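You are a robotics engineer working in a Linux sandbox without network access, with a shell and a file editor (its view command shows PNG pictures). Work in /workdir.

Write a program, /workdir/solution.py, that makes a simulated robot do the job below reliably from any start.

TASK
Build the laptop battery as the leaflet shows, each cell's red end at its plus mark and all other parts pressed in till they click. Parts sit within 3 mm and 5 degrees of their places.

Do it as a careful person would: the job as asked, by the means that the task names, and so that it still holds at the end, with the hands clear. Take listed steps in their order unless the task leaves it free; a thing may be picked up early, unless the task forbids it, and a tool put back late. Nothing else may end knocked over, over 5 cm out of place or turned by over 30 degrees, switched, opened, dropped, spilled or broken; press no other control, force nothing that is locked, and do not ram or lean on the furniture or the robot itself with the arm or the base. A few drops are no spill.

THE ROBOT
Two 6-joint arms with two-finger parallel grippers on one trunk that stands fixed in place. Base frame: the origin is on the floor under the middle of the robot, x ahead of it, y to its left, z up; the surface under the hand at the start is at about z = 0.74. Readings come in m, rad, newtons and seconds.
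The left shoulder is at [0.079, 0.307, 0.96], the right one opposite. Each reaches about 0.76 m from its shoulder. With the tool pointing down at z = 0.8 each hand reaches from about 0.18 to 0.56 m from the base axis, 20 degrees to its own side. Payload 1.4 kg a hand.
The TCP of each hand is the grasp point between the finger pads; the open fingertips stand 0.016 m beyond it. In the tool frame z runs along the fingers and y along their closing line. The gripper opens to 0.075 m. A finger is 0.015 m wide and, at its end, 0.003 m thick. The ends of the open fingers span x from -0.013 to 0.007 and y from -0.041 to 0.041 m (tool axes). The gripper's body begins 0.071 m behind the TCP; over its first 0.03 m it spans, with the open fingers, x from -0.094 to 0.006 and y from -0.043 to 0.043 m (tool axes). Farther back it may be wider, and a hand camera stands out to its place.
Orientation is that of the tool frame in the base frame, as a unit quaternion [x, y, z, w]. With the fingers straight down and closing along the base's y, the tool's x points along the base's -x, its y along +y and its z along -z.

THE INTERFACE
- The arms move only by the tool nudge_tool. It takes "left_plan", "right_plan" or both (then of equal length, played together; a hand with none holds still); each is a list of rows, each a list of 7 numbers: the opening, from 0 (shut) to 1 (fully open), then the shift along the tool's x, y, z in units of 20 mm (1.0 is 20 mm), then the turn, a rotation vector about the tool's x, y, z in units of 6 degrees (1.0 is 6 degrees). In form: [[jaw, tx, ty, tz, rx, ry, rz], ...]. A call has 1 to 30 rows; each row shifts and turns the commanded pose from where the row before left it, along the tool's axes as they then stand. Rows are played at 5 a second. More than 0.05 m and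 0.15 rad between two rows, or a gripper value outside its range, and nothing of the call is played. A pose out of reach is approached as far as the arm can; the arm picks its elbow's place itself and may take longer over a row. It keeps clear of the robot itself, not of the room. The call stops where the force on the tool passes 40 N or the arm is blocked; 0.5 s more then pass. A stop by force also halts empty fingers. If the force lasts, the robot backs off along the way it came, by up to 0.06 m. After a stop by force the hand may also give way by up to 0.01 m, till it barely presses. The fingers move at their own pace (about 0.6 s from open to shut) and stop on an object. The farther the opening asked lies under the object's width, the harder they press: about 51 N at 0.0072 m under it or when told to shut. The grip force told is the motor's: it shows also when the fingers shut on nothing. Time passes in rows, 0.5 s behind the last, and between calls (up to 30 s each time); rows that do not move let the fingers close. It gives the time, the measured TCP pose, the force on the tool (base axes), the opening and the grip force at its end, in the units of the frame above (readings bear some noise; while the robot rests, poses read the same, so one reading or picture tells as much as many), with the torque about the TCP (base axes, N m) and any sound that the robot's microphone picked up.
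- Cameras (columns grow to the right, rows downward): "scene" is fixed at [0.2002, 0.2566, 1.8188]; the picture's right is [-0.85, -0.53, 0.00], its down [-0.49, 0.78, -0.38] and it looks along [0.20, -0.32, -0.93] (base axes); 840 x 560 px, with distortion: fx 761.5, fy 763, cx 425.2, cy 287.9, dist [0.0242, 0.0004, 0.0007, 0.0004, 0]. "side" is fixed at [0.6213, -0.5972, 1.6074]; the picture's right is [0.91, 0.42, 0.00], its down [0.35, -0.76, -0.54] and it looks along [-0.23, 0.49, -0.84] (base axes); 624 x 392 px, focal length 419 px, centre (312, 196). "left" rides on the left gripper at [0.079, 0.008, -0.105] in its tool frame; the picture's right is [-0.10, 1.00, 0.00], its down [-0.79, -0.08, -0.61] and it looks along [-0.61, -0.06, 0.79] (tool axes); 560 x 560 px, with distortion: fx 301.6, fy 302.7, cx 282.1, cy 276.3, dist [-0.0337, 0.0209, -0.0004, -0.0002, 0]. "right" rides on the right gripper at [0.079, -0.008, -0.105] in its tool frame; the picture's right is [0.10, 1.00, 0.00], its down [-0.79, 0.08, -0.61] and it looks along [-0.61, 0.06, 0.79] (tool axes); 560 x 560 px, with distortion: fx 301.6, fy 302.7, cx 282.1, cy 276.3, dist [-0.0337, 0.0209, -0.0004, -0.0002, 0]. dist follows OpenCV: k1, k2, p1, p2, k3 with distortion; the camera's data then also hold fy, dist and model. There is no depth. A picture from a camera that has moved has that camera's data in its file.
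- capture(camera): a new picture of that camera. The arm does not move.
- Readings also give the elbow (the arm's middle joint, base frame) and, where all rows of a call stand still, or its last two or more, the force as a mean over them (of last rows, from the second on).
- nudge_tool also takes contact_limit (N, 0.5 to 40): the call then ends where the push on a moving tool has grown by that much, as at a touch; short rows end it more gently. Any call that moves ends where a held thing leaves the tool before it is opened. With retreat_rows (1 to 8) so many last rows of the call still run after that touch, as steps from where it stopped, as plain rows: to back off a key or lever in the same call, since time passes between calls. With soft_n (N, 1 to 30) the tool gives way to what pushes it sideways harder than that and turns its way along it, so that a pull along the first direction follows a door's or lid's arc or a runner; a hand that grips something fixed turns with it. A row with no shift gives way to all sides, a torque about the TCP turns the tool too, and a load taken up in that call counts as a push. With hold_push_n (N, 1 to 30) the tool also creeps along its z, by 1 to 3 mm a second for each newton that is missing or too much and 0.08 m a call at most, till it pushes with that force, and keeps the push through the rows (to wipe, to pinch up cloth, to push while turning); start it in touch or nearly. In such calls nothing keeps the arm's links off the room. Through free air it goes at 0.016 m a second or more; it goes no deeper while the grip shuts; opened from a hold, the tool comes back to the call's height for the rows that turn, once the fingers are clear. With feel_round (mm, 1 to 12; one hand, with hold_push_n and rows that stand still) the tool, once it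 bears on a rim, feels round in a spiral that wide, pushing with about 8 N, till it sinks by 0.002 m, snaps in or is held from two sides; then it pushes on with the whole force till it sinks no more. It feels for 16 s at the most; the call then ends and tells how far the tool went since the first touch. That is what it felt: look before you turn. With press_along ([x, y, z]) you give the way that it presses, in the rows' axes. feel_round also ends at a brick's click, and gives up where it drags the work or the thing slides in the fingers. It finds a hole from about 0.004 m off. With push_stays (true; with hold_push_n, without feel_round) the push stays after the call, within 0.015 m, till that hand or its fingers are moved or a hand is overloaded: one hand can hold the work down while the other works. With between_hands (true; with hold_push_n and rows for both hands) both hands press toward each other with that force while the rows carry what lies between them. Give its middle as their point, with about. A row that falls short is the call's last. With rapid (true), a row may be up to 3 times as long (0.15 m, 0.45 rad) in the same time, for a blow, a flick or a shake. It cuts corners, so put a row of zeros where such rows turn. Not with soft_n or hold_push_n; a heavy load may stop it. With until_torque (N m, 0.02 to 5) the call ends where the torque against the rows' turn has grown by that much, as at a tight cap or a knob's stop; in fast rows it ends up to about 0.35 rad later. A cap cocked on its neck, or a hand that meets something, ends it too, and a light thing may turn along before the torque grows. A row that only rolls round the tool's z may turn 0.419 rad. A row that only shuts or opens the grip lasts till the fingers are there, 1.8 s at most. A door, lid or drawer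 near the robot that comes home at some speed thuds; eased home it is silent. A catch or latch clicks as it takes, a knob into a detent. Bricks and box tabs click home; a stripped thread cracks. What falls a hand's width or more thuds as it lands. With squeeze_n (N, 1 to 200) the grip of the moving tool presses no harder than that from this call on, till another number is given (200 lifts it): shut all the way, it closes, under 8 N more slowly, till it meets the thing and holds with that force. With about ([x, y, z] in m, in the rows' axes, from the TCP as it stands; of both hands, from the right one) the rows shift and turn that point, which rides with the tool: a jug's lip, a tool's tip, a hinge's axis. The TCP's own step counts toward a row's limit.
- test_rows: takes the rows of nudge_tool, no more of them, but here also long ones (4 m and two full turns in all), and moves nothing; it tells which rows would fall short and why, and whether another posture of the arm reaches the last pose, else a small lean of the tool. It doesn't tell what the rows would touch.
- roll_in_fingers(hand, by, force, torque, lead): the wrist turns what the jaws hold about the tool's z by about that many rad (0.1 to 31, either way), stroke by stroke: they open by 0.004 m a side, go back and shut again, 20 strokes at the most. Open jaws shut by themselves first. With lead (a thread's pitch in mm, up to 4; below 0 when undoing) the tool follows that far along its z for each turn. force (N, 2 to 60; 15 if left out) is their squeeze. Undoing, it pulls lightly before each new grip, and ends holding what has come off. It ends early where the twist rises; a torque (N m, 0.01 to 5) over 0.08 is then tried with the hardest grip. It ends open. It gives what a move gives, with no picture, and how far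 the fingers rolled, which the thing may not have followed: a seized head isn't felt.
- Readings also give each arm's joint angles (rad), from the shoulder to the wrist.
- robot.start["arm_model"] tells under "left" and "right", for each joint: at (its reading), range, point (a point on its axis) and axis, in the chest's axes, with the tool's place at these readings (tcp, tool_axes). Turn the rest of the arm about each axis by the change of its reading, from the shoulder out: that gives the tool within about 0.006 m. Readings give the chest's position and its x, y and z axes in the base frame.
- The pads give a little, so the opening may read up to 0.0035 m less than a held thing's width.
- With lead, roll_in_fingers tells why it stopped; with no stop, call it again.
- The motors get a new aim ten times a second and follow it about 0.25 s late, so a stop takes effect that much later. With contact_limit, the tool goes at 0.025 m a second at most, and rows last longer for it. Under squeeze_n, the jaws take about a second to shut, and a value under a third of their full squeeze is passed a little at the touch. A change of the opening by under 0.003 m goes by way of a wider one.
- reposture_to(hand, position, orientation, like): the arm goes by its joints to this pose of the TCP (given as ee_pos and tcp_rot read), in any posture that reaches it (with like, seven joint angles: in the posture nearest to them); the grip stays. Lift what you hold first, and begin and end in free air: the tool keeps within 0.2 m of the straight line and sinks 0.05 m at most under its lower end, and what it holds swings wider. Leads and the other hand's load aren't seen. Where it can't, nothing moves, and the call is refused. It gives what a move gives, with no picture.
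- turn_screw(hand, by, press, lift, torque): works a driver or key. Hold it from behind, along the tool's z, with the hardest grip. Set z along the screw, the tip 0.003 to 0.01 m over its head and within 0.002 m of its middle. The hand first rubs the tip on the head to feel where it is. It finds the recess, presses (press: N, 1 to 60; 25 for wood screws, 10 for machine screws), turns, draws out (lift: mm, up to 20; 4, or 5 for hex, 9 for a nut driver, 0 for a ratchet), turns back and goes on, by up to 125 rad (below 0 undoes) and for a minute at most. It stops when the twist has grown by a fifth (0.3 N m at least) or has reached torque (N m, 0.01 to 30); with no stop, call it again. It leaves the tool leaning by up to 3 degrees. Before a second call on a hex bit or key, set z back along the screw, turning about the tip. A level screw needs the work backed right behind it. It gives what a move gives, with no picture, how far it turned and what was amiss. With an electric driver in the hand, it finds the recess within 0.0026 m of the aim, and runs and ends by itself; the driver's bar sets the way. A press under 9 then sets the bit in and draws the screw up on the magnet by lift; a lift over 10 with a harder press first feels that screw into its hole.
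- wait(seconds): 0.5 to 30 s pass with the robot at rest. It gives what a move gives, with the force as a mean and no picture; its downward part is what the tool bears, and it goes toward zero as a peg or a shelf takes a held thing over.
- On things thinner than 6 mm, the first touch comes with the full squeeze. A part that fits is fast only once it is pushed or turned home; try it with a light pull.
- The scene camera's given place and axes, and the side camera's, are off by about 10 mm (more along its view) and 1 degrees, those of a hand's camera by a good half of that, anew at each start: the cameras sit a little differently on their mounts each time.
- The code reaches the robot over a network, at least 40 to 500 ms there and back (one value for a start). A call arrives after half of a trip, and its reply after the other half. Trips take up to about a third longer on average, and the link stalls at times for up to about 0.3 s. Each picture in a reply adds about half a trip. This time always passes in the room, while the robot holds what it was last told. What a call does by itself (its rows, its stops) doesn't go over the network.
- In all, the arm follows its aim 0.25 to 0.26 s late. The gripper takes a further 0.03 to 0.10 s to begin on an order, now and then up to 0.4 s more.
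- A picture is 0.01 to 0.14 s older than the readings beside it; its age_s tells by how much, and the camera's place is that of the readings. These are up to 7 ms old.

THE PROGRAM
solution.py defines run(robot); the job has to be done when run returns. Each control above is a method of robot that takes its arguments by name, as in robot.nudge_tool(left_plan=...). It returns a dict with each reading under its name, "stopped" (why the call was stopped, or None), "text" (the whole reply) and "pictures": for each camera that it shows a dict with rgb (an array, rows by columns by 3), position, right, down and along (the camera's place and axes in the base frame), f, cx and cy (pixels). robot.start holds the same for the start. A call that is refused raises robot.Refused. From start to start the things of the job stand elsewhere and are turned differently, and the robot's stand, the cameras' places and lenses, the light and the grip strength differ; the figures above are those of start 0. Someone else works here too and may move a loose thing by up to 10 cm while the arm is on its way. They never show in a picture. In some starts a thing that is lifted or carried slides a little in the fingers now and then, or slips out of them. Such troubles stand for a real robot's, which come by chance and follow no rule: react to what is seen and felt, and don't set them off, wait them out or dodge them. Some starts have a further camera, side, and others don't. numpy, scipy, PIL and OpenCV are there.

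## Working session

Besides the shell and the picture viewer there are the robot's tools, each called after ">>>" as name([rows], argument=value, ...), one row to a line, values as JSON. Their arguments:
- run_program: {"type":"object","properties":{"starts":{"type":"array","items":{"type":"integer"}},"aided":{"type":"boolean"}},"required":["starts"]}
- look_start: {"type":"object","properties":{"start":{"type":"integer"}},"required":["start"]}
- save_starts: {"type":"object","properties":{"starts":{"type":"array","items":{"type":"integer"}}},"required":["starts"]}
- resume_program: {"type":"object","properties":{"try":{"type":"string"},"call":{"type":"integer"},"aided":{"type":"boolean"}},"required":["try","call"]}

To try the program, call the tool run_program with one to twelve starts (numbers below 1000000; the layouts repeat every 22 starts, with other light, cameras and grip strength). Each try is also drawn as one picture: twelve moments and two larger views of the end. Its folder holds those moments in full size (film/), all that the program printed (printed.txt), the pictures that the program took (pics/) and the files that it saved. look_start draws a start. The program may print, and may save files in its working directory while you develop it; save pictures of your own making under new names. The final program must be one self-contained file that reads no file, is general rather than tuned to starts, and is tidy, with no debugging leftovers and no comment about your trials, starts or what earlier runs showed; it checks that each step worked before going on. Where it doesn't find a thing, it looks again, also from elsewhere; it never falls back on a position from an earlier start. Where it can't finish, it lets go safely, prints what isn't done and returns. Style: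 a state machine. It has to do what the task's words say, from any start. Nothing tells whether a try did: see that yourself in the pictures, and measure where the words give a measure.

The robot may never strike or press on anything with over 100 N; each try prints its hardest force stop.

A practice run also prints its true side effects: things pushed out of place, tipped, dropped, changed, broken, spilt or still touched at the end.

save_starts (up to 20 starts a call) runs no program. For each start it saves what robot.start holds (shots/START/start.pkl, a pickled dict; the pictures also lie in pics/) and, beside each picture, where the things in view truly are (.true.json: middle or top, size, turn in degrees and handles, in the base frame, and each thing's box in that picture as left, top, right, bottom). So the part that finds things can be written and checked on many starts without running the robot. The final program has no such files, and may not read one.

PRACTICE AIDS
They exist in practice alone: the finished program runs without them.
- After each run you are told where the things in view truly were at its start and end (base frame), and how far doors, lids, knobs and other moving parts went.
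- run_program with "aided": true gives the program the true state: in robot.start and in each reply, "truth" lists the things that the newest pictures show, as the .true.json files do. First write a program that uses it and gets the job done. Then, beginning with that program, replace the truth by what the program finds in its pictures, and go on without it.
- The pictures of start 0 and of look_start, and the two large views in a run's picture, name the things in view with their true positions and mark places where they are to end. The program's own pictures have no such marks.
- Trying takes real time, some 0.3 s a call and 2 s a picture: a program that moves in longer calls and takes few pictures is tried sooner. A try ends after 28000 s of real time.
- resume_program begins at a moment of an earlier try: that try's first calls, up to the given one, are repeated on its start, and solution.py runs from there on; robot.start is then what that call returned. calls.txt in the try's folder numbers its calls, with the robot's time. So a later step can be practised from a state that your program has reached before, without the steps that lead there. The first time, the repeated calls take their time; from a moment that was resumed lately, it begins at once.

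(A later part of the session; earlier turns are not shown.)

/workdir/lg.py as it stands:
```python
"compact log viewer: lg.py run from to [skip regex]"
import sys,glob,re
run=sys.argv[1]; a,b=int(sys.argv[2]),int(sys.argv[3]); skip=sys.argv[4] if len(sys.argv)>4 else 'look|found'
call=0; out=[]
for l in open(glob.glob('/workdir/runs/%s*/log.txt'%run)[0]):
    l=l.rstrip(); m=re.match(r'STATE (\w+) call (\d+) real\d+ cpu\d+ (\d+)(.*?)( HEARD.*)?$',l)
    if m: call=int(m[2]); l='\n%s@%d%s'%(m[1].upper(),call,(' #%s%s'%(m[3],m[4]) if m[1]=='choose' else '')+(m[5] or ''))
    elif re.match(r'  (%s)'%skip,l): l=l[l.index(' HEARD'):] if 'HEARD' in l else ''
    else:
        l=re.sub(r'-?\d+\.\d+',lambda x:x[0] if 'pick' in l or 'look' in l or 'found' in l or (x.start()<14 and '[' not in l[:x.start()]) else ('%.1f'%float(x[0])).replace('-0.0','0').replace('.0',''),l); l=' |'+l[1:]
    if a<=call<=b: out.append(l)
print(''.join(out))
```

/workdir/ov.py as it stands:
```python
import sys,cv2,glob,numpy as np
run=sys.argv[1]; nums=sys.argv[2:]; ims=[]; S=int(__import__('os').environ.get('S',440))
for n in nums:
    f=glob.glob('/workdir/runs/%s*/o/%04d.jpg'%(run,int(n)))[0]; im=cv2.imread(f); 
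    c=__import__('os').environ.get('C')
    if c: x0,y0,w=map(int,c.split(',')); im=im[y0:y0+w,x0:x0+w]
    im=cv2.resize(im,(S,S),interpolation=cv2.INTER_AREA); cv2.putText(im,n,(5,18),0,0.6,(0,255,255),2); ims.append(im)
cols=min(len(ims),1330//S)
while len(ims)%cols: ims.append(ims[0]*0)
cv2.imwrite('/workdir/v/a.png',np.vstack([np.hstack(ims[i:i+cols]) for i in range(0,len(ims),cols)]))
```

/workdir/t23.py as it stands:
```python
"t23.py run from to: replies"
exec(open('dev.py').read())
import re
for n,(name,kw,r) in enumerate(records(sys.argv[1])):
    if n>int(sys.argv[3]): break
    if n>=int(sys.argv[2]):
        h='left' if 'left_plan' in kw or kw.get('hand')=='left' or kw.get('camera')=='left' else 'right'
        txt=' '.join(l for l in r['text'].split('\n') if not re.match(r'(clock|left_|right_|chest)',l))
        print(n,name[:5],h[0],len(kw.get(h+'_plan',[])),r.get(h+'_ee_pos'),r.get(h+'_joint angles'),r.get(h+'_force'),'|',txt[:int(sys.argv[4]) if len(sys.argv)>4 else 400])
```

>>> run_program(starts=[15,16,17,18,19,20,21,14], aided=true)

```text
start 15: the program ran to its end; ended at 1567 s after 803 calls; force stops 0; side effects: none; picture: runs/040_start15/film.png
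truly, at the start (base frame, m): green cell middle [0.236, 0.343, 0.749], turned 149.0 degrees; green cell middle [0.208, 0.17, 0.749], turned 55.0 degrees; green cell middle [0.319, 0.289, 0.754], turned -49.0 degrees; green cell middle [0.376, 0.275, 0.753], turned -90.0 degrees; green cell middle [0.418, 0.275, 0.753], turned -90.0 degrees; green cell middle [0.478, 0.294, 0.754], turned 5.0 degrees; orange contact plate middle [0.48, -0.232, 0.749], turned -79.0 degrees; orange contact plate middle [0.251, -0.124, 0.749], turned -41.0 degrees; orange contact plate middle [0.276, 0.037, 0.749], turned 12.0 degrees; orange contact plate middle [0.245, -0.209, 0.749], turned 78.0 degrees; green protection board middle [0.188, 0.065, 0.748], turned 106.0 degrees; white connector block middle [0.427, -0.168, 0.749], turned -95.0 degrees; blue charge gauge middle [0.32, -0.159, 0.748], turned 173.0 degrees; yellow heat sensor middle [0.278, 0.176, 0.748], turned -99.0 degrees; black battery lid middle [0.508, 0.05, 0.749], turned -69.0 degrees; red locking tab middle [0.272, 0.125, 0.748], turned 41.0 degrees
truly, at the end (base frame, m): green cell middle [0.365, 0.121, 0.758], turned -90.0 degrees; green cell middle [0.344, 0.121, 0.758], turned -90.0 degrees; green cell middle [0.365, -0.022, 0.758], turned -90.0 degrees; green cell middle [0.365, 0.05, 0.758], turned -90.0 degrees; green cell middle [0.344, 0.05, 0.758], turned -90.0 degrees; green cell middle [0.343, -0.022, 0.758], turned -90.0 degrees; orange contact plate middle [0.355, 0.157, 0.758], turned -90.0 degrees; orange contact plate middle [0.354, 0.014, 0.758], turned -89.0 degrees; orange contact plate middle [0.354, -0.058, 0.758], turned 91.0 degrees; orange contact plate middle [0.355, 0.085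, 0.758], turned 89.0 degrees; green protection board middle [0.381, 0.113, 0.757], turned 90.0 degrees; white connector block middle [0.381, 0.043, 0.758], turned -90.0 degrees; blue charge gauge middle [0.381, -0.003, 0.758], turned -90.0 degrees; yellow heat sensor middle [0.381, -0.041, 0.758], turned -90.0 degrees; black battery lid middle [0.36, 0.049, 0.765], turned -90.0 degrees; red locking tab middle [0.359, -0.076, 0.757], turned -90.0 degrees
The battery is built.
fitted 19 calls 803 real 1336

start 16: the program ran to its end; ended at 1629 s after 1039 calls; force stops 0; side effects: none; picture: runs/040_start16/film.png
truly, at the start (base frame, m): green cell middle [0.372, 0.023, 0.749], turned 163.0 degrees; green cell middle [0.442, 0.125, 0.753], turned -90.0 degrees; green cell middle [0.484, 0.125, 0.753], turned -90.0 degrees; green cell middle [0.551, 0.168, 0.752], turned -40.0 degrees; green cell middle [0.651, 0.164, 0.749], turned -79.0 degrees; green cell middle [0.677, 0.137, 0.749], turned -106.0 degrees; orange contact plate middle [0.68, 0.078, 0.749], turned 113.0 degrees; orange contact plate middle [0.416, -0.133, 0.749], turned 43.0 degrees; orange contact plate middle [0.569, -0.187, 0.749], turned 43.0 degrees; orange contact plate middle [0.367, -0.176, 0.749], turned 110.0 degrees; green protection board middle [0.344, 0.114, 0.748], turned -114.0 degrees; white connector block middle [0.561, -0.288, 0.749], turned 106.0 degrees; blue charge gauge middle [0.358, -0.102, 0.748], turned -146.0 degrees; yellow heat sensor middle [0.381, 0.181, 0.748], turned -158.0 degrees; black battery lid middle [0.63, -0.065, 0.749], turned -90.0 degrees; red locking tab middle [0.35, -0.26, 0.748], turned -21.0 degrees
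truly, at the end (base frame, m): green cell middle [0.516, -0.172, 0.758], turned -89.0 degrees; green cell middle [0.495, -0.173, 0.758], turned -90.0 degrees; green cell middle [0.515, -0.1, 0.758], turned -90.0 degrees; green cell middle [0.494, -0.102, 0.758], turned -89.0 degrees; green cell middle [0.515, -0.03, 0.758], turned -90.0 degrees; green cell middle [0.493, -0.03, 0.758], turned -89.0 degrees; orange contact plate middle [0.504, 0.007, 0.758], turned 90.0 degrees; orange contact plate middle [0.506, -0.208, 0.758], turned 91.0 degrees; orange contact plate middle [0.505, -0.065, 0.758], turned 91.0 degrees; orange contact plate middle [0.505, -0.136, 0.758], turned 90.0 degrees; green protection board middle [0.531, -0.036, 0.757], turned -89.0 degrees; white connector block middle [0.532, -0.106, 0.758], turned -89.0 degrees; blue charge gauge middle [0.532, -0.152, 0.758], turned 91.0 degrees; yellow heat sensor middle [0.532, -0.19, 0.758], turned -90.0 degrees; black battery lid middle [0.51, -0.1, 0.765], turned -89.0 degrees; red locking tab middle [0.511, -0.226, 0.757], turned -89.0 degrees
The battery is built.
fitted 19 calls 1039 real 1475

start 17: the program ran to its end; ended at 1673 s after 968 calls; force stops 0; side effects: none; picture: runs/040_start17/film.png
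truly, at the start (base frame, m): green cell middle [0.242, 0.227, 0.749], turned -80.0 degrees; green cell middle [0.322, 0.225, 0.753], turned -98.0 degrees; green cell middle [0.384, 0.225, 0.753], turned -90.0 degrees; green cell middle [0.426, 0.225, 0.753], turned -90.0 degrees; green cell middle [0.501, 0.276, 0.749], turned -10.0 degrees; green cell middle [0.549, 0.169, 0.749], turned 21.0 degrees; orange contact plate middle [0.469, -0.272, 0.749], turned 14.0 degrees; orange contact plate middle [0.304, -0.028, 0.749], turned 147.0 degrees; orange contact plate middle [0.325, -0.089, 0.749], turned -56.0 degrees; orange contact plate middle [0.25, -0.135, 0.749], turned -12.0 degrees; green protection board middle [0.277, 0.287, 0.748], turned -4.0 degrees; white connector block middle [0.422, -0.273, 0.749], turned -96.0 degrees; blue charge gauge middle [0.301, -0.26, 0.748], turned 80.0 degrees; yellow heat sensor middle [0.285, -0.145, 0.748], turned 39.0 degrees; black battery lid middle [0.53, 0.035, 0.749], turned -90.0 degrees; red locking tab middle [0.241, -0.081, 0.748], turned -49.0 degrees
truly, at the end (base frame, m): green cell middle [0.416, 0.001, 0.758], turned -90.0 degrees; green cell middle [0.415, -0.07, 0.758], turned -91.0 degrees; green cell middle [0.393, -0.071, 0.758], turned -90.0 degrees; green cell middle [0.394, 0.0, 0.758], turned -91.0 degrees; orange contact plate middle [0.405, 0.108, 0.758], turned 89.0 degrees; orange contact plate middle [0.404, -0.035, 0.758], turned 90.0 degrees; orange contact plate middle [0.404, -0.107, 0.758], turned -91.0 degrees; orange contact plate middle [0.405, 0.036, 0.758], turned -91.0 degrees; green protection board middle [0.432, 0.064, 0.757], turned -90.0 degrees; white connector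 block middle [0.431, -0.006, 0.758], turned -91.0 degrees; blue charge gauge middle [0.431, -0.052, 0.758], turned 89.0 degrees; yellow heat sensor middle [0.431, -0.09, 0.758], turned 89.0 degrees; black battery lid middle [0.41, 0.0, 0.765], turned -90.0 degrees; red locking tab middle [0.411, 0.126, 0.757], turned 90.0 degrees; grey rubber foot middle [0.405, 0.092, 0.776], turned -90.0 degrees; red locking tab middle [0.409, -0.125, 0.757], turned 89.0 degrees
The battery is built.
fitted 19 calls 968 real 1571

start 18: the program ran to its end; ended at 1454 s after 849 calls; force stops 0; side effects: none; picture: runs/040_start18/film.png
truly, at the start (base frame, m): green cell middle [0.296, 0.306, 0.749], turned 103.0 degrees; green cell middle [0.389, 0.347, 0.749], turned 10.0 degrees; green cell middle [0.434, 0.275, 0.753], turned -90.0 degrees; green cell middle [0.476, 0.275, 0.753], turned -90.0 degrees; green cell middle [0.518, 0.275, 0.753], turned -90.0 degrees; green cell middle [0.625, 0.303, 0.749], turned -60.0 degrees; orange contact plate middle [0.313, -0.021, 0.749], turned 132.0 degrees; orange contact plate middle [0.568, 0.202, 0.749], turned 41.0 degrees; orange contact plate middle [0.519, -0.195, 0.749], turned 26.0 degrees; orange contact plate middle [0.463, -0.143, 0.749], turned 112.0 degrees; green protection board middle [0.372, -0.085, 0.748], turned 57.0 degrees; white connector block middle [0.376, 0.143, 0.749], turned -123.0 degrees; blue charge gauge middle [0.362, 0.203, 0.748], turned -4.0 degrees; yellow heat sensor middle [0.524, -0.111, 0.748], turned 103.0 degrees; black battery lid middle [0.556, 0.051, 0.749], turned -77.0 degrees; red locking tab middle [0.471, -0.234, 0.748], turned 47.0 degrees
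truly, at the end (base frame, m): green cell middle [0.467, 0.123, 0.758], turned -90.0 degrees; green cell middle [0.444, 0.051, 0.758], turned -90.0 degrees; green cell middle [0.444, -0.02, 0.758], turned -90.0 degrees; green cell middle [0.466, -0.021, 0.758], turned -90.0 degrees; green cell middle [0.466, 0.05, 0.758], turned -91.0 degrees; green cell middle [0.444, 0.123, 0.758], turned -90.0 degrees; orange contact plate middle [0.454, -0.057, 0.758], turned 90.0 degrees; orange contact plate middle [0.455, 0.086, 0.758], turned 88.0 degrees; orange contact plate middle [0.455, 0.015, 0.758], turned 88.0 degrees; green protection board middle [0.482, 0.114, 0.757], turned -90.0 degrees; white connector block middle [0.482, 0.044, 0.758], turned 90.0 degrees; blue charge gauge middle [0.481, -0.002, 0.758], turned -90.0 degrees; black battery lid middle [0.46, 0.05, 0.765], turned -90.0 degrees; red locking tab middle [0.461, 0.176, 0.757], turned 90.0 degrees; grey rubber foot middle [0.454, -0.042, 0.776], turned 90.0 degrees; red locking tab middle [0.459, -0.075, 0.757], turned 89.0 degrees
The battery is built.
fitted 19 calls 849 real 1307

start 19: the program ran to its end; ended at 1827 s after 1077 calls; force stops 0; side effects: none; picture: runs/040_start19/film.png
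truly, at the start (base frame, m): green cell middle [0.35, 0.345, 0.753], turned -89.0 degrees; green cell middle [0.392, 0.325, 0.753], turned -90.0 degrees; green cell middle [0.434, 0.325, 0.753], turned -90.0 degrees; green cell middle [0.476, 0.325, 0.753], turned -90.0 degrees; green cell middle [0.518, 0.325, 0.753], turned -90.0 degrees; green cell middle [0.501, 0.395, 0.749], turned -152.0 degrees; orange contact plate middle [0.36, 0.021, 0.749], turned -174.0 degrees; orange contact plate middle [0.486, 0.272, 0.749], turned 83.0 degrees; orange contact plate middle [0.389, -0.167, 0.749], turned -55.0 degrees; orange contact plate middle [0.477, -0.174, 0.749], turned 73.0 degrees; green protection board middle [0.352, -0.091, 0.748], turned -58.0 degrees; white connector block middle [0.329, -0.001, 0.749], turned -92.0 degrees; blue charge gauge middle [0.31, 0.214, 0.748], turned 155.0 degrees; yellow heat sensor middle [0.379, 0.135, 0.748], turned -40.0 degrees; black battery lid middle [0.58, 0.135, 0.749], turned -90.0 degrees; red locking tab middle [0.43, -0.098, 0.748], turned -116.0 degrees
truly, at the end (base frame, m): green cell middle [0.444, 0.029, 0.758], turned -90.0 degrees; green cell middle [0.466, 0.101, 0.758], turned -90.0 degrees; green cell middle [0.443, 0.101, 0.758], turned -90.0 degrees; green cell middle [0.444, 0.172, 0.758], turned -90.0 degrees; green cell middle [0.466, 0.03, 0.758], turned -90.0 degrees; green cell middle [0.465, 0.172, 0.758], turned -90.0 degrees; orange contact plate middle [0.454, 0.065, 0.758], turned -89.0 degrees; orange contact plate middle [0.454, -0.007, 0.758], turned 91.0 degrees; green protection board middle [0.481, 0.164, 0.757], turned -90.0 degrees; white connector block middle [0.481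, 0.094, 0.758], turned -90.0 degrees; blue charge gauge middle [0.481, 0.048, 0.758], turned 90.0 degrees; yellow heat sensor middle [0.481, 0.01, 0.758], turned -90.0 degrees; black battery lid middle [0.459, 0.101, 0.765], turned -90.0 degrees; red locking tab middle [0.46, 0.226, 0.757], turned -90.0 degrees; grey rubber foot middle [0.453, 0.009, 0.776], turned -90.0 degrees; red locking tab middle [0.459, -0.025, 0.757], turned -90.0 degrees
The battery is built.
fitted 19 calls 1077 real 1724

start 20: the program ran to its end; ended at 2330 s after 1042 calls; force stops 0; side effects: none; picture: runs/040_start20/film.png
truly, at the start (base frame, m): green cell middle [0.235, 0.293, 0.749], turned -15.0 degrees; green cell middle [0.342, 0.275, 0.753], turned -90.0 degrees; green cell middle [0.329, 0.332, 0.749], turned 179.0 degrees; green cell middle [0.426, 0.275, 0.753], turned -90.0 degrees; green cell middle [0.468, 0.275, 0.753], turned -90.0 degrees; green cell middle [0.51, 0.275, 0.753], turned -90.0 degrees; orange contact plate middle [0.422, -0.176, 0.749], turned 146.0 degrees; orange contact plate middle [0.599, -0.006, 0.749], turned 168.0 degrees; orange contact plate middle [0.293, -0.046, 0.749], turned -152.0 degrees; orange contact plate middle [0.593, -0.093, 0.749], turned -133.0 degrees; green protection board middle [0.326, 0.03, 0.748], turned 102.0 degrees; white connector block middle [0.475, -0.214, 0.749], turned -162.0 degrees; blue charge gauge middle [0.24, 0.141, 0.748], turned -161.0 degrees; yellow heat sensor middle [0.218, -0.021, 0.748], turned 87.0 degrees; black battery lid middle [0.531, 0.098, 0.749], turned -96.0 degrees; red locking tab middle [0.255, -0.185, 0.748], turned -171.0 degrees
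truly, at the end (base frame, m): green cell middle [0.394, 0.05, 0.758], turned -90.0 degrees; green cell middle [0.415, 0.122, 0.758], turned -90.0 degrees; green cell middle [0.394, 0.122, 0.758], turned -90.0 degrees; green cell middle [0.415, -0.022, 0.758], turned -90.0 degrees; green cell middle [0.394, -0.022, 0.758], turned -90.0 degrees; green cell middle [0.415, 0.05, 0.758], turned -90.0 degrees; orange contact plate middle [0.404, 0.014, 0.758], turned 90.0 degrees; orange contact plate middle [0.404, 0.157, 0.758], turned 90.0 degrees; orange contact plate middle [0.404, -0.058, 0.758], turned -90.0 degrees; orange contact plate middle [0.404, 0.085, 0.758], turned -89.0 degrees; green protection board middle [0.431, 0.113, 0.757], turned 90.0 degrees; white connector block middle [0.431, 0.043, 0.758], turned -90.0 degrees; blue charge gauge middle [0.431, -0.003, 0.758], turned -89.0 degrees; yellow heat sensor middle [0.431, -0.041, 0.758], turned -89.0 degrees; black battery lid middle [0.531, 0.098, 0.749], turned -96.0 degrees; red locking tab middle [0.255, -0.185, 0.748], turned -171.0 degrees
A part was heard to pop loose, but none clicked when pressed again.
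Giving up: the cell would not go in.
Not done: cell, lid, locking tab, locking tab, grey pad, grey pad
fitted 13 calls 1042 real 2077

start 21: the program ran to its end; ended at 1683 s after 1037 calls; force stops 0; side effects: none; picture: runs/040_start21/film.png
truly, at the start (base frame, m): green cell middle [0.311, 0.165, 0.749], turned 84.0 degrees; green cell middle [0.276, 0.344, 0.749], turned -100.0 degrees; green cell middle [0.344, 0.263, 0.754], turned -107.0 degrees; green cell middle [0.426, 0.275, 0.753], turned -90.0 degrees; green cell middle [0.468, 0.275, 0.753], turned -90.0 degrees; green cell middle [0.602, 0.344, 0.749], turned -37.0 degrees; orange contact plate middle [0.58, 0.137, 0.749], turned 40.0 degrees; orange contact plate middle [0.603, 0.046, 0.749], turned 164.0 degrees; orange contact plate middle [0.468, -0.194, 0.749], turned -155.0 degrees; orange contact plate middle [0.478, -0.109, 0.749], turned 176.0 degrees; green protection board middle [0.327, 0.023, 0.748], turned -97.0 degrees; white connector block middle [0.271, -0.034, 0.749], turned -22.0 degrees; blue charge gauge middle [0.58, -0.217, 0.748], turned 137.0 degrees; yellow heat sensor middle [0.58, 0.243, 0.748], turned 82.0 degrees; black battery lid middle [0.513, 0.107, 0.749], turned -93.0 degrees; red locking tab middle [0.338, -0.138, 0.748], turned -36.0 degrees
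truly, at the end (base frame, m): green cell middle [0.394, 0.05, 0.758], turned -89.0 degrees; green cell middle [0.394, 0.121, 0.758], turned -90.0 degrees; green cell middle [0.415, -0.023, 0.758], turned -90.0 degrees; green cell middle [0.415, 0.049, 0.758], turned -90.0 degrees; green cell middle [0.394, -0.022, 0.758], turned -90.0 degrees; green cell middle [0.415, 0.121, 0.758], turned -90.0 degrees; orange contact plate middle [0.404, 0.085, 0.758], turned 90.0 degrees; orange contact plate middle [0.404, 0.157, 0.758], turned -90.0 degrees; orange contact plate middle [0.404, 0.014, 0.758], turned 90.0 degrees; orange contact plate middle [0.404, -0.058, 0.758], turned 91.0 degrees; green protection board middle [0.431, 0.113, 0.757], turned -90.0 degrees; white connector block middle [0.431, 0.043, 0.758], turned -90.0 degrees; blue charge gauge middle [0.431, -0.003, 0.758], turned -90.0 degrees; yellow heat sensor middle [0.431, -0.041, 0.758], turned -90.0 degrees; black battery lid middle [0.409, 0.049, 0.765], turned -90.0 degrees; red locking tab middle [0.41, -0.076, 0.757], turned -90.0 degrees
The battery is built.
fitted 19 calls 1037 real 1479

start 14: the program ran to its end; ended at 1670 s after 594 calls; force stops 0; side effects: none; picture: runs/040_start14/film.png
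truly, at the start (base frame, m): green cell middle [0.23, 0.293, 0.749], turned 117.0 degrees; green cell middle [0.322, 0.133, 0.749], turned 145.0 degrees; green cell middle [0.365, 0.295, 0.754], turned 144.0 degrees; green cell middle [0.426, 0.275, 0.753], turned -90.0 degrees; green cell middle [0.492, 0.229, 0.752], turned -69.0 degrees; green cell middle [0.541, 0.345, 0.749], turned 63.0 degrees; orange contact plate middle [0.548, -0.224, 0.749], turned 138.0 degrees; orange contact plate middle [0.452, -0.232, 0.749], turned 92.0 degrees; orange contact plate middle [0.483, -0.102, 0.749], turned 76.0 degrees; orange contact plate middle [0.583, -0.003, 0.749], turned -146.0 degrees; green protection board middle [0.385, -0.143, 0.748], turned -165.0 degrees; white connector block middle [0.367, -0.23, 0.749], turned -8.0 degrees; blue charge gauge middle [0.219, 0.161, 0.748], turned 8.0 degrees; yellow heat sensor middle [0.27, 0.209, 0.748], turned -151.0 degrees; black battery lid middle [0.504, 0.055, 0.749], turned -100.0 degrees; red locking tab middle [0.332, 0.011, 0.748], turned 75.0 degrees
truly, at the end (base frame, m): green cell middle [0.23, 0.293, 0.749], turned 117.0 degrees; green cell middle [0.322, 0.133, 0.749], turned 145.0 degrees; green cell middle [0.364, 0.295, 0.754], turned 141.0 degrees; green cell middle [0.426, 0.275, 0.753], turned -90.0 degrees; green cell middle [0.492, 0.229, 0.752], turned -69.0 degrees; green cell middle [0.541, 0.345, 0.749], turned 63.0 degrees; orange contact plate middle [0.404, 0.086, 0.758], turned 90.0 degrees; orange contact plate middle [0.404, 0.015, 0.758], turned 90.0 degrees; orange contact plate middle [0.404, -0.057, 0.758], turned 90.0 degrees; orange contact plate middle [0.404, 0.158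, 0.758], turned 90.0 degrees; green protection board middle [0.431, 0.114, 0.757], turned -90.0 degrees; white connector block middle [0.415, 0.045, 0.755], turned 90.0 degrees; blue charge gauge middle [0.219, 0.161, 0.748], turned 8.0 degrees; yellow heat sensor middle [0.27, 0.209, 0.748], turned -151.0 degrees; black battery lid middle [0.505, 0.053, 0.749], turned -99.0 degrees; red locking tab middle [0.332, 0.011, 0.748], turned 75.0 degrees
Giving up: the connector block would not go in.
Not done: connector block, charge gauge, heat sensor, cell, cell, cell, cell, cell, cell, lid, locking tab, locking tab, grey pad, grey pad
fitted 5 calls 594 real 1696
```

```bash
cd /workdir; export OMP_NUM_THREADS=1; python ev.py 040; python t31.py 040
```

```text
040_start14 | 1:plate@121 r | 2:plate@148 stg46 SET_D@159 | 3:plate@201 stg48 SET_D@216 | 5:block@291 r3 TAKE_@323 moved EMPTY SEARC@339 EMPTY SEARC@384 SEARC@422 stg95 astray29 astray29 Jolt('the arm does not get to its goal') RECOV@452 astray29 astray29 Jolt('the arm does not get to its goal') RECOV@456 astray29 astray29 Jolt('the arm does not get to its goal') RECOV@460 astray29 astray29 Jolt('the arm does not get to its goal') RECOV@464 astray29 astray29 Jolt('the arm does not get to its goal') RECOV@468 astray29 astray29 Jolt('the arm does not get to its goal') RECOV@472 astray29 astray29 Jolt('the arm does not get to its goal') RECOV@476 astray29 astray29 Jolt('the arm does not get to its goal') RECOV@480 astray29 astray29 Jolt('the arm does not get to its goal') RECOV@484 astray29 SET_D@487 h-0.0/0.0 stg61 SEARC@501 stg96 SEARC@538 stg104 SEARC@553 stg102 moved moved stg102 moved moved stg102 moved moved ABAND@592
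040_start15 | 2:plate@154 h4.5/1.0 SET_D@169 | 4:board@234 stg87 SET_D@249 astray26 astray26 Jolt('the arm does not get to its goal') RECOV@257 SET_D@258 astray24 astray24 Jolt('the arm does not get to its goal') RECOV@266 SET_D@267 astray22 astray21 Jolt('the arm does not get to its goal') RECOV@275 SET_D@276 | 5:block@322 r3 | 7:senso@395 r3 | 9:cell@451 h-1.3/0.3 h0.1/0.2 POP | 10:cell@474 MEND@474 a t | 12:cell@525 t | 13:cell@560 h-0.3/0.3 h-0.0/0.3 h-0.0/0.3 | 14:lid@586 p p TAKE_@628 SET_D@637 ins p | 17:pad@746 moved moved
040_start16 | 3:plate@178 stg57 SET_D@192 | 4:board@237 r5 ins r3 | 5:block@290 r2 | 6:gauge@326 r4 | 7:senso@364 h1.9/0.8 SET_D@377 h1.7/0.8 SET_D@398 h1.9/0.7 SET_D@420 r | 10:cell@511 h-2.5/0.7 SET_D@522 | 11:cell@556 stg32 h-1.7/0.3 SET_D@569 | 12:cell@605 stg47 Jolt('the fingers do not get round the part') RECOV@614 cost54 Jolt('the fingers do not get round the part') RECOV@624 stg54 h-0.8/0.1 SET_D@638 h0.2/0.2 POP | 13:cell@674 MEND@674 a t a t stg47 h2.8/0.9 SET_D@709 POP | 14:lid@744 MEND@744 a a cost44 h3.0/0.9 p | 16:tab@834 stg48 SET_D@849 r | 18:pad@927 stg43 SET_D@940 h-5.9/0.5 SET_D@960 h2.3/0.7 SET_D@981 h1.9/0.5 SET_D@1001
040_start17 | 0:plate@0 POP | 3:plate@188 r4 | 4:board@228 cost52 SET_D@242 | 5:block@284 POP | 8:cell@386 POP | 9:cell@414 MEND@414 a t a t | 10:cell@459 Jolt('stopped in row 6 (left hand): the held thing left RECOV@470 SEARC@470 Jolt('the fingers do not get round the part') RECOV@516 Jolt('the fingers do not get round the part') RECOV@528 h2.2/0.4 SET_D@541 | 11:cell@573 Jolt('the fingers do not get round the part') RECOV@582 Jolt('the fingers do not get round the part') RECOV@594 h-0.1/0.3 | 12:cell@621 Jolt('the fingers do not get round the part') RECOV@629 Jolt('the fingers do not get round the part') RECOV@641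 Jolt('the fingers do not get round the part') RECOV@653 Jolt('the fingers do not get round the part') RECOV@663 Jolt('the fingers do not get round the part') RECOV@674 stg37 stg37 moved SET_D@688 Jolt('the fingers do not get round the part') RECOV@705 Jolt('the fingers do not get round the part') RECOV@715 | 13:cell@743 SEARC@743 POP | 14:lid@772 MEND@772 a p | 16:tab@851 r | 18:pad@910 SEARC@913 h-0.2/0.1 SET_D@926 h-0.5/0.2 h0.0/0.2
040_start18 | 3:plate@180 stg32 SET_D@193 | 5:block@267 r4 | 6:gauge@305 r | 9:cell@404 POP | 10:cell@430 MEND@430 a t a t astray29 astray29 Jolt('the arm does not get to its goal') RECOV@463 astray29 astray29 Jolt('the arm does not get to its goal') RECOV@467 SET_D@468 | 11:cell@500 POP | 12:cell@520 MEND@520 a t a t | 13:cell@561 Jolt('stopped in row 2 (left hand): the held thing left RECOV@572 SEARC@578 stg56 h0.4/0.2 SET_D@596 | 15:tab@667 r | 16:tab@705 stg30 SET_D@716 r | 17:pad@756 h1.0/0.2 r | 18:pad@782 stg52 stg51 moved stg53 moved h1.2/0.2 SET_D@805 h-0.1/0.2
040_start19 | 0:plate@0 r | 2:plate@153 stg30 SET_D@165 | 3:plate@206 h4.3/0.2 SET_D@218 h0.0/0.2 | 4:board@261 r2 | 7:senso@358 r | 8:cell@390 astray29 astray28 Jolt('the arm does not get to its goal') RECOV@402 astray29 astray29 Jolt('the arm does not get to its goal') RECOV@406 astray29 astray29 Jolt('the arm does not get to its goal') RECOV@410 astray29 astray29 Jolt('the arm does not get to its goal') RECOV@414 astray29 astray29 Jolt('the arm does not get to its goal') RECOV@418 astray29 astray29 Jolt('the arm does not get to its goal') RECOV@422 astray29 astray29 Jolt('the arm does not get to its goal') RECOV@426 astray29 astray28 Jolt('the arm does not get to its goal') RECOV@430 astray29 astray29 Jolt('the arm does not get to its goal') RECOV@434 astray29 astray28 Jolt('the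 arm does not get to its goal') RECOV@438 astray29 astray29 Jolt('the arm does not get to its goal') RECOV@442 astray29 astray29 Jolt('the arm does not get to its goal') RECOV@446 astray29 astray29 Jolt('the arm does not get to its goal') RECOV@450 astray29 astray29 Jolt('the arm does not get to its goal') RECOV@454 astray29 astray29 Jolt('the arm does not get to its goal') RECOV@458 astray29 astray29 Jolt('the arm does not get to its goal') RECOV@462 astray29 astray29 Jolt('the arm does not get to its goal') RECOV@466 astray28 astray28 Jolt('the arm does not get to its goal') RECOV@470 astray29 astray29 Jolt('the arm does not get to its goal') RECOV@474 astray29 astray29 Jolt('the arm does not get to its goal') 
040_start20 | 2:plate@158 stg44 h2.1/1.0 SET_D@170 | 3:plate@212 stg50 SET_D@223 | 5:block@301 r3 ins r4 ins r5 | 7:senso@399 stg36 SET_D@412 h1.7/0.6 SET_D@433 r7 ins | 10:cell@538 Jolt('stopped in row 12 (left hand): the held thing lef POP RECOV@552 SEARC@552 MEND@595 a t a t a t a t a t POP a t a t a t a t a t a t a t POP | 11:cell@744 MEND@744 a t a t | 13:cell@810 SEARC@810 SEARC@853 SEARC@901 SEARC@947 SEARC@995 ABAND@1041
040_start21 | 3:plate@185 stg48 SET_D@198 r4 ins r3 ins r11 ins r3 ins SET_D@276 ins r2 | 9:cell@482 POP | 10:cell@505 MEND@505 a t | 12:cell@561 h-1.8/0.6 SET_D@573 h3.1/0.5 | 14:lid@633 POP p TAKE_@665 SET_D@676 MEND@686 a POP a a a a a a a a a a a ins p p TAKE_@846 SET_D@859 ins p | 15:tab@909 r
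040_start15 -0.5 z21>0 | +0.5 z22>0 pop | -0.5 z20>0 | +1.5 z20>0 | +1.5 z19>0 | +0.5 z19>0
040_start16 -1.0 z20>0 | -1.0 z20>0 | +1.0 z20>0 | -1.0 z19>0 | +0.0 z18>0 pop | -0.5 z20>0 pop
040_start17 +1.5 z19>0 pop pop | -0.5 z22>0 | +0.5 z19>0 | +1.0 z19>0 | +2.0 z20>0 | +1.0 z20>0 pop
040_start18 +0.5 z19>0 | +0.5 z22>0 pop | -0.5 z19>0 | +2.5 z20>0 pop pop | +1.5 z19>0 | +2.5 z21>0
040_start19 +0.5 z19>0 pop | +0.5 z15>0 pop | +0.5 z19>0 | +0.5 z22>0 | +1.0 z20>0 | +1.0 z20>0
040_start20 +0.5 z20>0 | -0.5 z20>0 | +0.5 z21>0 pop | +0.5 z19>0 | +0.5 z20>0
040_start21 -0.0 z22>0 | +0.5 z21>0 pop | -0.5 z20>0 | +0.5 z20>0 | +1.5 z19>0 | +1.5 z20>0
```

```bash
cd /workdir && python t23.py 040_start19 397 408 300 | cut -c1-420; echo; python lg.py 040_start19 390 404 'look|share' | cut -c1-250; python lg.py 040_start19 470 600 'look|share|astray|JOLT|recover' | cut -c1-200 | tail -22
```

```text
397 nudge l 2 [0.4752, 0.3266, 0.7598] [0.035, 0.771, 0.0, 1.669, 0.668, 1.553, -1.527] [0.4, -1.5, 0.7] | left joints allow a turn about the tool's z of: [0.524, -3.665]
398 nudge l 2 [0.4751, 0.3266, 0.7597] [0.035, 0.771, 0.0, 1.669, 0.668, 1.553, -1.527] [-0.6, -0.9, -0.2] | left joints allow a turn about the tool's z of: [0.524, -3.665]
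399 nudge l 6 [0.4749, 0.3256, 0.7626] [0.033, 0.766, 0.0, 1.663, 0.684, 1.543, -1.531] [2.5, 1.2, -15.6] | left joints allow a turn about the tool's z of: [0.349, -3.665]
400 repos l 0 [0.4759, 0.3249, 0.7603] [0.035, 0.77, 0.0, 1.665, 0.672, 1.543, -1.531] [2.0, 0.6, -2.4] | 
401 nudge l 6 [0.4751, 0.3245, 0.7631] [0.035, 0.764, 0.0, 1.663, 0.684, 1.543, -1.531] [2.6, 1.8, -17.2] | left joints allow a turn about the tool's z of: [0.524, -3.665]
402 repos l 0 [0.4759, 0.3246, 0.7607] [0.035, 0.77, 0.0, 1.665, 0.672, 1.541, -1.531] [1.2, 0.1, -2.6] | 
403 nudge l 6 [0.4749, 0.3246, 0.7632] [0.035, 0.764, 0.0, 1.663, 0.684, 1.541, -1.531] [1.4, 2.7, -17.0] | left joints allow a turn about the tool's z of: [0.349, -3.665]
404 repos l 0 [0.4758, 0.3253, 0.7602] [0.033, 0.771, 0.0, 1.665, 0.674, 1.539, -1.532] [2.2, 1.3, -2.5] | 
405 nudge l 6 [0.475, 0.3248, 0.7629] [0.033, 0.764, 0.0, 1.662, 0.686, 1.539, -1.532] [3.2, 1.3, -17.1] | left joints allow a turn about the tool's z of: [0.524, -3.665]
406 repos l 0 [0.476, 0.3246, 0.7604] [0.033, 0.771, 0.0, 1.665, 0.674, 1.538, -1.532] [-1.4, 1.3, -2.8] | 
407 nudge l 6 [0.4751, 0.3247, 0.7631] [0.033, 0.764, 0.0, 1.662, 0.686, 1.538, -1.532] [1.8, 1.3, -16.6] | left joints allow a turn about the tool's z of: [0.349, -3.665]
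408 repos l 0 [0.4759, 0.3254, 0.7604] [0.031, 0.771, 0.0, 1.663, 0.675, 1.536, -1.534] [0.4, 1.2, -2.1] | 


TICK_OFF@390
CHOOSE@390 #8 cell | pick left 0 direct [0.483 0.291 0.752] yaw -92 tilt 0 toolyaw -92 open 30.0 w 18.0 along 0
APPROACH@390 | locate 0.652 [-0.3 -1.3 -2.4 0 0 0]
GRIP@393 | locate 0.681 [1.2 0.2 -2.3 0 -0.4 0.1] | gripped 0.0171 [-0.3 0.3 3.9 -0.2 -0.2 0.2] | astray 28.6 0.6 1.7 | astray 28.2 0.8 1.7 | JOLT Jolt('the arm does not get to its goal')
RECOVER@402 | astray 28.7 0.2 1.7 | astray 29 0.327 1.7 | JOLT Jolt('the arm does not get to its goal')
RECOVER@498
RECOVER@502
RECOVER@506
SET_DOWN@507
RECOVER@509
SEARCH@509 | found cell [0.077 0.458 0.317 1.000] [0.030 0.374 0.317 1.000] [0.019 0.348 0.458 1.000] | found cell | found cell [0.064 0.458 0.317 1.000] [0.012 0.382 0.315 1.000] | found cell | found
CHOOSE@548 #8 cell | pick left 16.4 direct [0.526 0.289 0.752] yaw -93 tilt 12 toolyaw 87 open 30.0 w 18.0 along 0
APPROACH@548 | locate 0.82 [-2.2 -2.3 -3.2 0 -2.1 0.2]
GRIP@551 | locate 0.746 [-1.4 0.4 -3.4 0 -1 -0.1] | gripped 0.0171 [-0.2 0.8 2.6 -0.2 0.2 0.1]
RECOVER@560
RECOVER@564
SET_DOWN@565 | hold 0.755 [-0.6 -0.1 0 0 0 0] [317, 317] | lowered [-0.4 0.4 -0.7 0.1 0.1 0.1] F [-2.8 -1.1 6.9] | opened
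CHOOSE@575 #8 cell | pick left 0.000851 direct [0.333 0.114 0.749] yaw 28 tilt 0 toolyaw 28 open 30.0 w 18.0 along 0
APPROACH@575 | locate 0.701 [1.9 3 -1.6 0 2.1 0]
GRIP@579 | locate 0.684 [0.9 -0.3 -1.9 0 1.1 -0.1] | gripped 0.0167 [0.3 0.3 -0.3 0 -0.1 0.1] | hold 0.465 [0.5 -0.1 0 0 0 -0.1] [164, 163]
CARRY@586 | hold 0.61 [-1.5 0.2 0 0 0 0.1] [118, 100]
INSERT@590 | hold 0.535 [-0.1 0 0 0 0 0.1] [141, 139] | settled [-0.1 -0.1 19.6 -0.1 0.2 0] F [0.3 -0.4 -0.6]
RELEASE@595 | opened HEARD pop
CHECK@598 | inspect 0.483 [-1.8 0.5 -1.8 0 1 0.4]
TICK_OFF@599
CHOOSE@599 #9 cell
MEND@599 | again contact plate -106 | tap 6 [0.8 -0.1 -0.3] | tap 11 [-0.1 0.7 -1.9] | tapped | again contact plate -35.5 | tap 6 [0.1 -0.7 0.1] HEARD snap | tapped
```

```bash
cd /workdir && python t23.py 040_start18 458 469 300 | cut -c1-420; echo;  python t23.py 040_start14 447 453 300 | cut -c1-420; echo; python t23.py 040_start15 251 258 300 | cut -c1-420
```

```text
458 nudge l 2 [0.5167, 0.2753, 0.7612] [0.152, 0.97, 0.0, 1.283, 0.904, 1.58, -1.415] [-2.1, 0.8, 0.8] | left joints allow a turn about the tool's z of: [0.524, -3.491]
459 nudge l 2 [0.5171, 0.2751, 0.7612] [0.154, 0.97, 0.0, 1.283, 0.901, 1.581, -1.412] [-0.2, -0.1, 0.5] | left joints allow a turn about the tool's z of: [0.524, -3.491]
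460 nudge l 6 [0.5164, 0.2755, 0.7632] [0.152, 0.967, 0.0, 1.281, 0.909, 1.58, -1.412] [0.3, 1.5, -14.5] | left joints allow a turn about the tool's z of: [0.524, -3.491]
461 repos l 0 [0.5175, 0.2754, 0.7612] [0.152, 0.97, 0.0, 1.283, 0.901, 1.578, -1.412] [2.5, 0.7, -1.6] | 
462 nudge l 6 [0.5165, 0.2772, 0.7634] [0.148, 0.967, 0.0, 1.281, 0.909, 1.578, -1.414] [1.3, 0.2, -13.4] | left joints allow a turn about the tool's z of: [0.524, -3.491]
463 repos l 0 [0.5178, 0.2777, 0.7616] [0.147, 0.97, 0.0, 1.283, 0.902, 1.576, -1.414] [2.8, 0.0, -1.6] | 
464 nudge l 6 [0.5169, 0.2767, 0.7634] [0.147, 0.967, 0.0, 1.278, 0.913, 1.571, -1.417] [0.6, 1.1, -14.4] | left joints allow a turn about the tool's z of: [0.524, -3.491]
465 repos l 0 [0.5175, 0.2769, 0.7613] [0.145, 0.97, 0.0, 1.279, 0.904, 1.569, -1.415] [0.1, 0.2, -0.9] | 
466 nudge l 6 [0.5167, 0.2756, 0.7635] [0.148, 0.969, 0.0, 1.278, 0.915, 1.569, -1.415] [-0.5, 1.4, -16.2] | left joints allow a turn about the tool's z of: [0.524, -3.491]
467 repos l 0 [0.5177, 0.2762, 0.7614] [0.147, 0.97, 0.0, 1.279, 0.906, 1.567, -1.417] [1.0, 0.3, -1.1] | 
468 nudge l 6 [0.5195, 0.2754, 0.7891] [0.143, 0.925, 0.0, 1.244, 0.981, 1.559, -1.421] [0.6, 0.2, -0.3] | left joints allow a turn about the tool's z of: [0.524, -3.491]
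469 nudge l 9 [0.5204, 0.2767, 0.9058] [0.14, 0.846, 0.0, 0.92, 1.393, 1.557, -1.422] [-2.0, 0.4, -0.9] | left joints allow a turn about the tool's z of: [0.524, -0.524]

447 nudge l 2 [0.3418, 0.2588, 0.7615] [-0.024, 0.424, 0.0, 2.304, 0.414, 1.545, 1.527] [0.2, -0.8, 3.2] | left joints allow a turn about the tool's z of: [3.84, -0.524]
448 nudge l 2 [0.3417, 0.2588, 0.7614] [-0.024, 0.424, 0.0, 2.304, 0.414, 1.545, 1.527] [-1.8, -0.2, 3.9] | left joints allow a turn about the tool's z of: [3.84, -0.524]
449 nudge l 6 [0.3404, 0.2583, 0.7636] [-0.019, 0.414, 0.0, 2.302, 0.428, 1.552, 1.532] [6.9, -2.8, -32.1] | left joints allow a turn about the tool's z of: [3.84, -0.349]
450 repos l 0 [0.3415, 0.2581, 0.7617] [-0.017, 0.421, 0.0, 2.304, 0.415, 1.553, 1.534] [1.1, 0.0, -5.0] | 
451 nudge l 6 [0.3404, 0.2579, 0.7637] [-0.017, 0.415, 0.0, 2.302, 0.428, 1.552, 1.534] [3.1, -3.1, -31.9] | left joints allow a turn about the tool's z of: [3.84, -0.524]
452 repos l 0 [0.3411, 0.2578, 0.7617] [-0.016, 0.421, 0.0, 2.304, 0.415, 1.555, 1.534] [1.2, -0.9, -4.3] | 
453 nudge l 6 [0.3405, 0.2577, 0.7638] [-0.016, 0.414, 0.0, 2.302, 0.428, 1.555, 1.536] [5.8, -2.8, -31.4] | left joints allow a turn about the tool's z of: [3.84, -0.349]

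251 nudge r 12 [0.435, -0.1079, 0.9156] [0.147, 0.464, 0.0, 1.768, 0.778, 0.918, 1.744] [-1.3, -0.6, -0.1] | right joints allow a turn about the tool's z of: [0.175, -4.014]
252 nudge r 9 [0.4341, -0.1044, 0.8084] [0.15, 0.698, 0.0, 1.906, 0.396, 0.895, 1.749] [-1.7, -0.6, 2.3] | right joints allow a turn about the tool's z of: [0.175, -4.014]
253 captu r 0 None None None | taken
254 nudge r 7 [0.4378, -0.1061, 0.8008] [0.127, 0.754, 0.0, 1.894, 0.353, 0.827, 1.723] [-3.7, -3.6, 7.8] | right joints allow a turn about the tool's z of: [0.175, -3.84]
255 repos r 0 [0.4388, -0.1064, 0.8035] [0.122, 0.75, 0.0, 1.894, 0.354, 0.817, 1.721] [1.1, -0.2, 0.3] | 
256 nudge r 6 [0.4379, -0.1047, 0.8005] [0.129, 0.756, 0.0, 1.895, 0.347, 0.826, 1.728] [-1.1, -4.9, 7.0] | right joints allow a turn about the tool's z of: [0.175, -4.014]
257 repos r 0 [0.4383, -0.1044, 0.8029] [0.127, 0.752, 0.0, 1.894, 0.349, 0.817, 1.726] [-1.6, -0.1, 0.4] | 
258 nudge r 6 [0.4392, -0.1054, 0.8319] [0.126, 0.675, 0.0, 1.881, 0.442, 0.817, 1.726] [-0.4, 0.3, -1.1] | right joints allow a turn about the tool's z of: [0.175, -3.84]
```

```bash
cd /workdir && python t23.py 040_start19 392 398 10 | cut -c1-140; ls runs/040_start19/o | awk '$1>"0389" && $1<"0580"' | tr '\n' ' '; for r in runs/040_*; do awk -v R=${r#runs/040_} '/^STATE/{k=$NF} /  pick /{gsub(/[\[\]]/,""); z=$7} k=="cell"&&/gripped/{gsub(/[\[\]]/,""); printf "%s:%.1f/%.1f  ",substr(z,4,2),$5,$2*1000} END{print R}' $r/log.txt; done; C=100,150,600 S=600 python ov.py 040_start19 393 395
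```

```text
392 nudge l 15 [0.479, 0.3235, 0.8149] [0.042, 0.677, 0.0, 1.583, 0.852, 1.553, -1.518] [2.2, 0.0, -0.2] | left joint
393 captu l 0 None None None | taken
394 nudge l 6 [0.4756, 0.3271, 0.7839] [0.035, 0.724, 0.0, 1.642, 0.745, 1.557, -1.522] [-0.6, 0.4, 0.1] | left joint
395 captu l 0 None None None | taken
396 nudge l 7 [0.4744, 0.3264, 0.7628] [0.035, 0.764, 0.0, 1.669, 0.677, 1.553, -1.524] [0.5, -0.2, 0.4] | left joint
397 nudge l 2 [0.4752, 0.3266, 0.7598] [0.035, 0.771, 0.0, 1.669, 0.668, 1.553, -1.527] [0.4, -1.5, 0.7] | left joint
398 nudge l 2 [0.4751, 0.3266, 0.7597] [0.035, 0.771, 0.0, 1.669, 0.668, 1.553, -1.527] [-0.6, -0.9, -0.2] | left joint
0393.jpg 0395.jpg 0551.jpg 0553.jpg 0570.jpg 0579.jpg start14
53:1.1/17.0  50:0.7/17.0  52:0.7/16.6  52:1.8/17.0  49:0.6/16.6  49:0.7/16.6  start15
49:2.4/16.8  52:-0.3/16.5  52:-2.2/16.8  49:2.9/16.8  49:1.9/16.8  49:2.0/16.8  49:-0.8/64.4  49:1.6/16.8  49:1.1/64.1  49:2.6/16.8  start16
52:0.7/16.8  49:-0.5/16.8  52:1.0/16.8  49:1.4/16.6  49:-0.4/16.8  49:1.1/16.8  53:0.3/64.3  49:-1.3/16.6  49:1.2/16.8  start17
52:0.6/16.8  53:-0.2/16.7  52:3.0/16.9  49:1.2/16.8  49:0.9/16.8  49:0.4/16.8  49:-0.3/64.3  49:0.8/16.7  start18
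52:3.9/17.1  52:2.6/17.1  49:-0.3/16.7  51:0.9/17.1  49:2.9/16.7  53:1.9/16.7  52:1.7/16.7  49:1.0/16.7  53:-0.6/16.7  start19
52:0.5/16.7  52:1.0/16.7  52:-0.1/16.7  52:0.9/16.7  49:0.9/16.7  49:0.8/16.7  start20
52:1.9/16.8  53:0.6/16.8  53:2.5/16.9  49:1.2/16.8  49:0.7/16.6  49:0.5/16.6  49:1.5/16.8  start21
```

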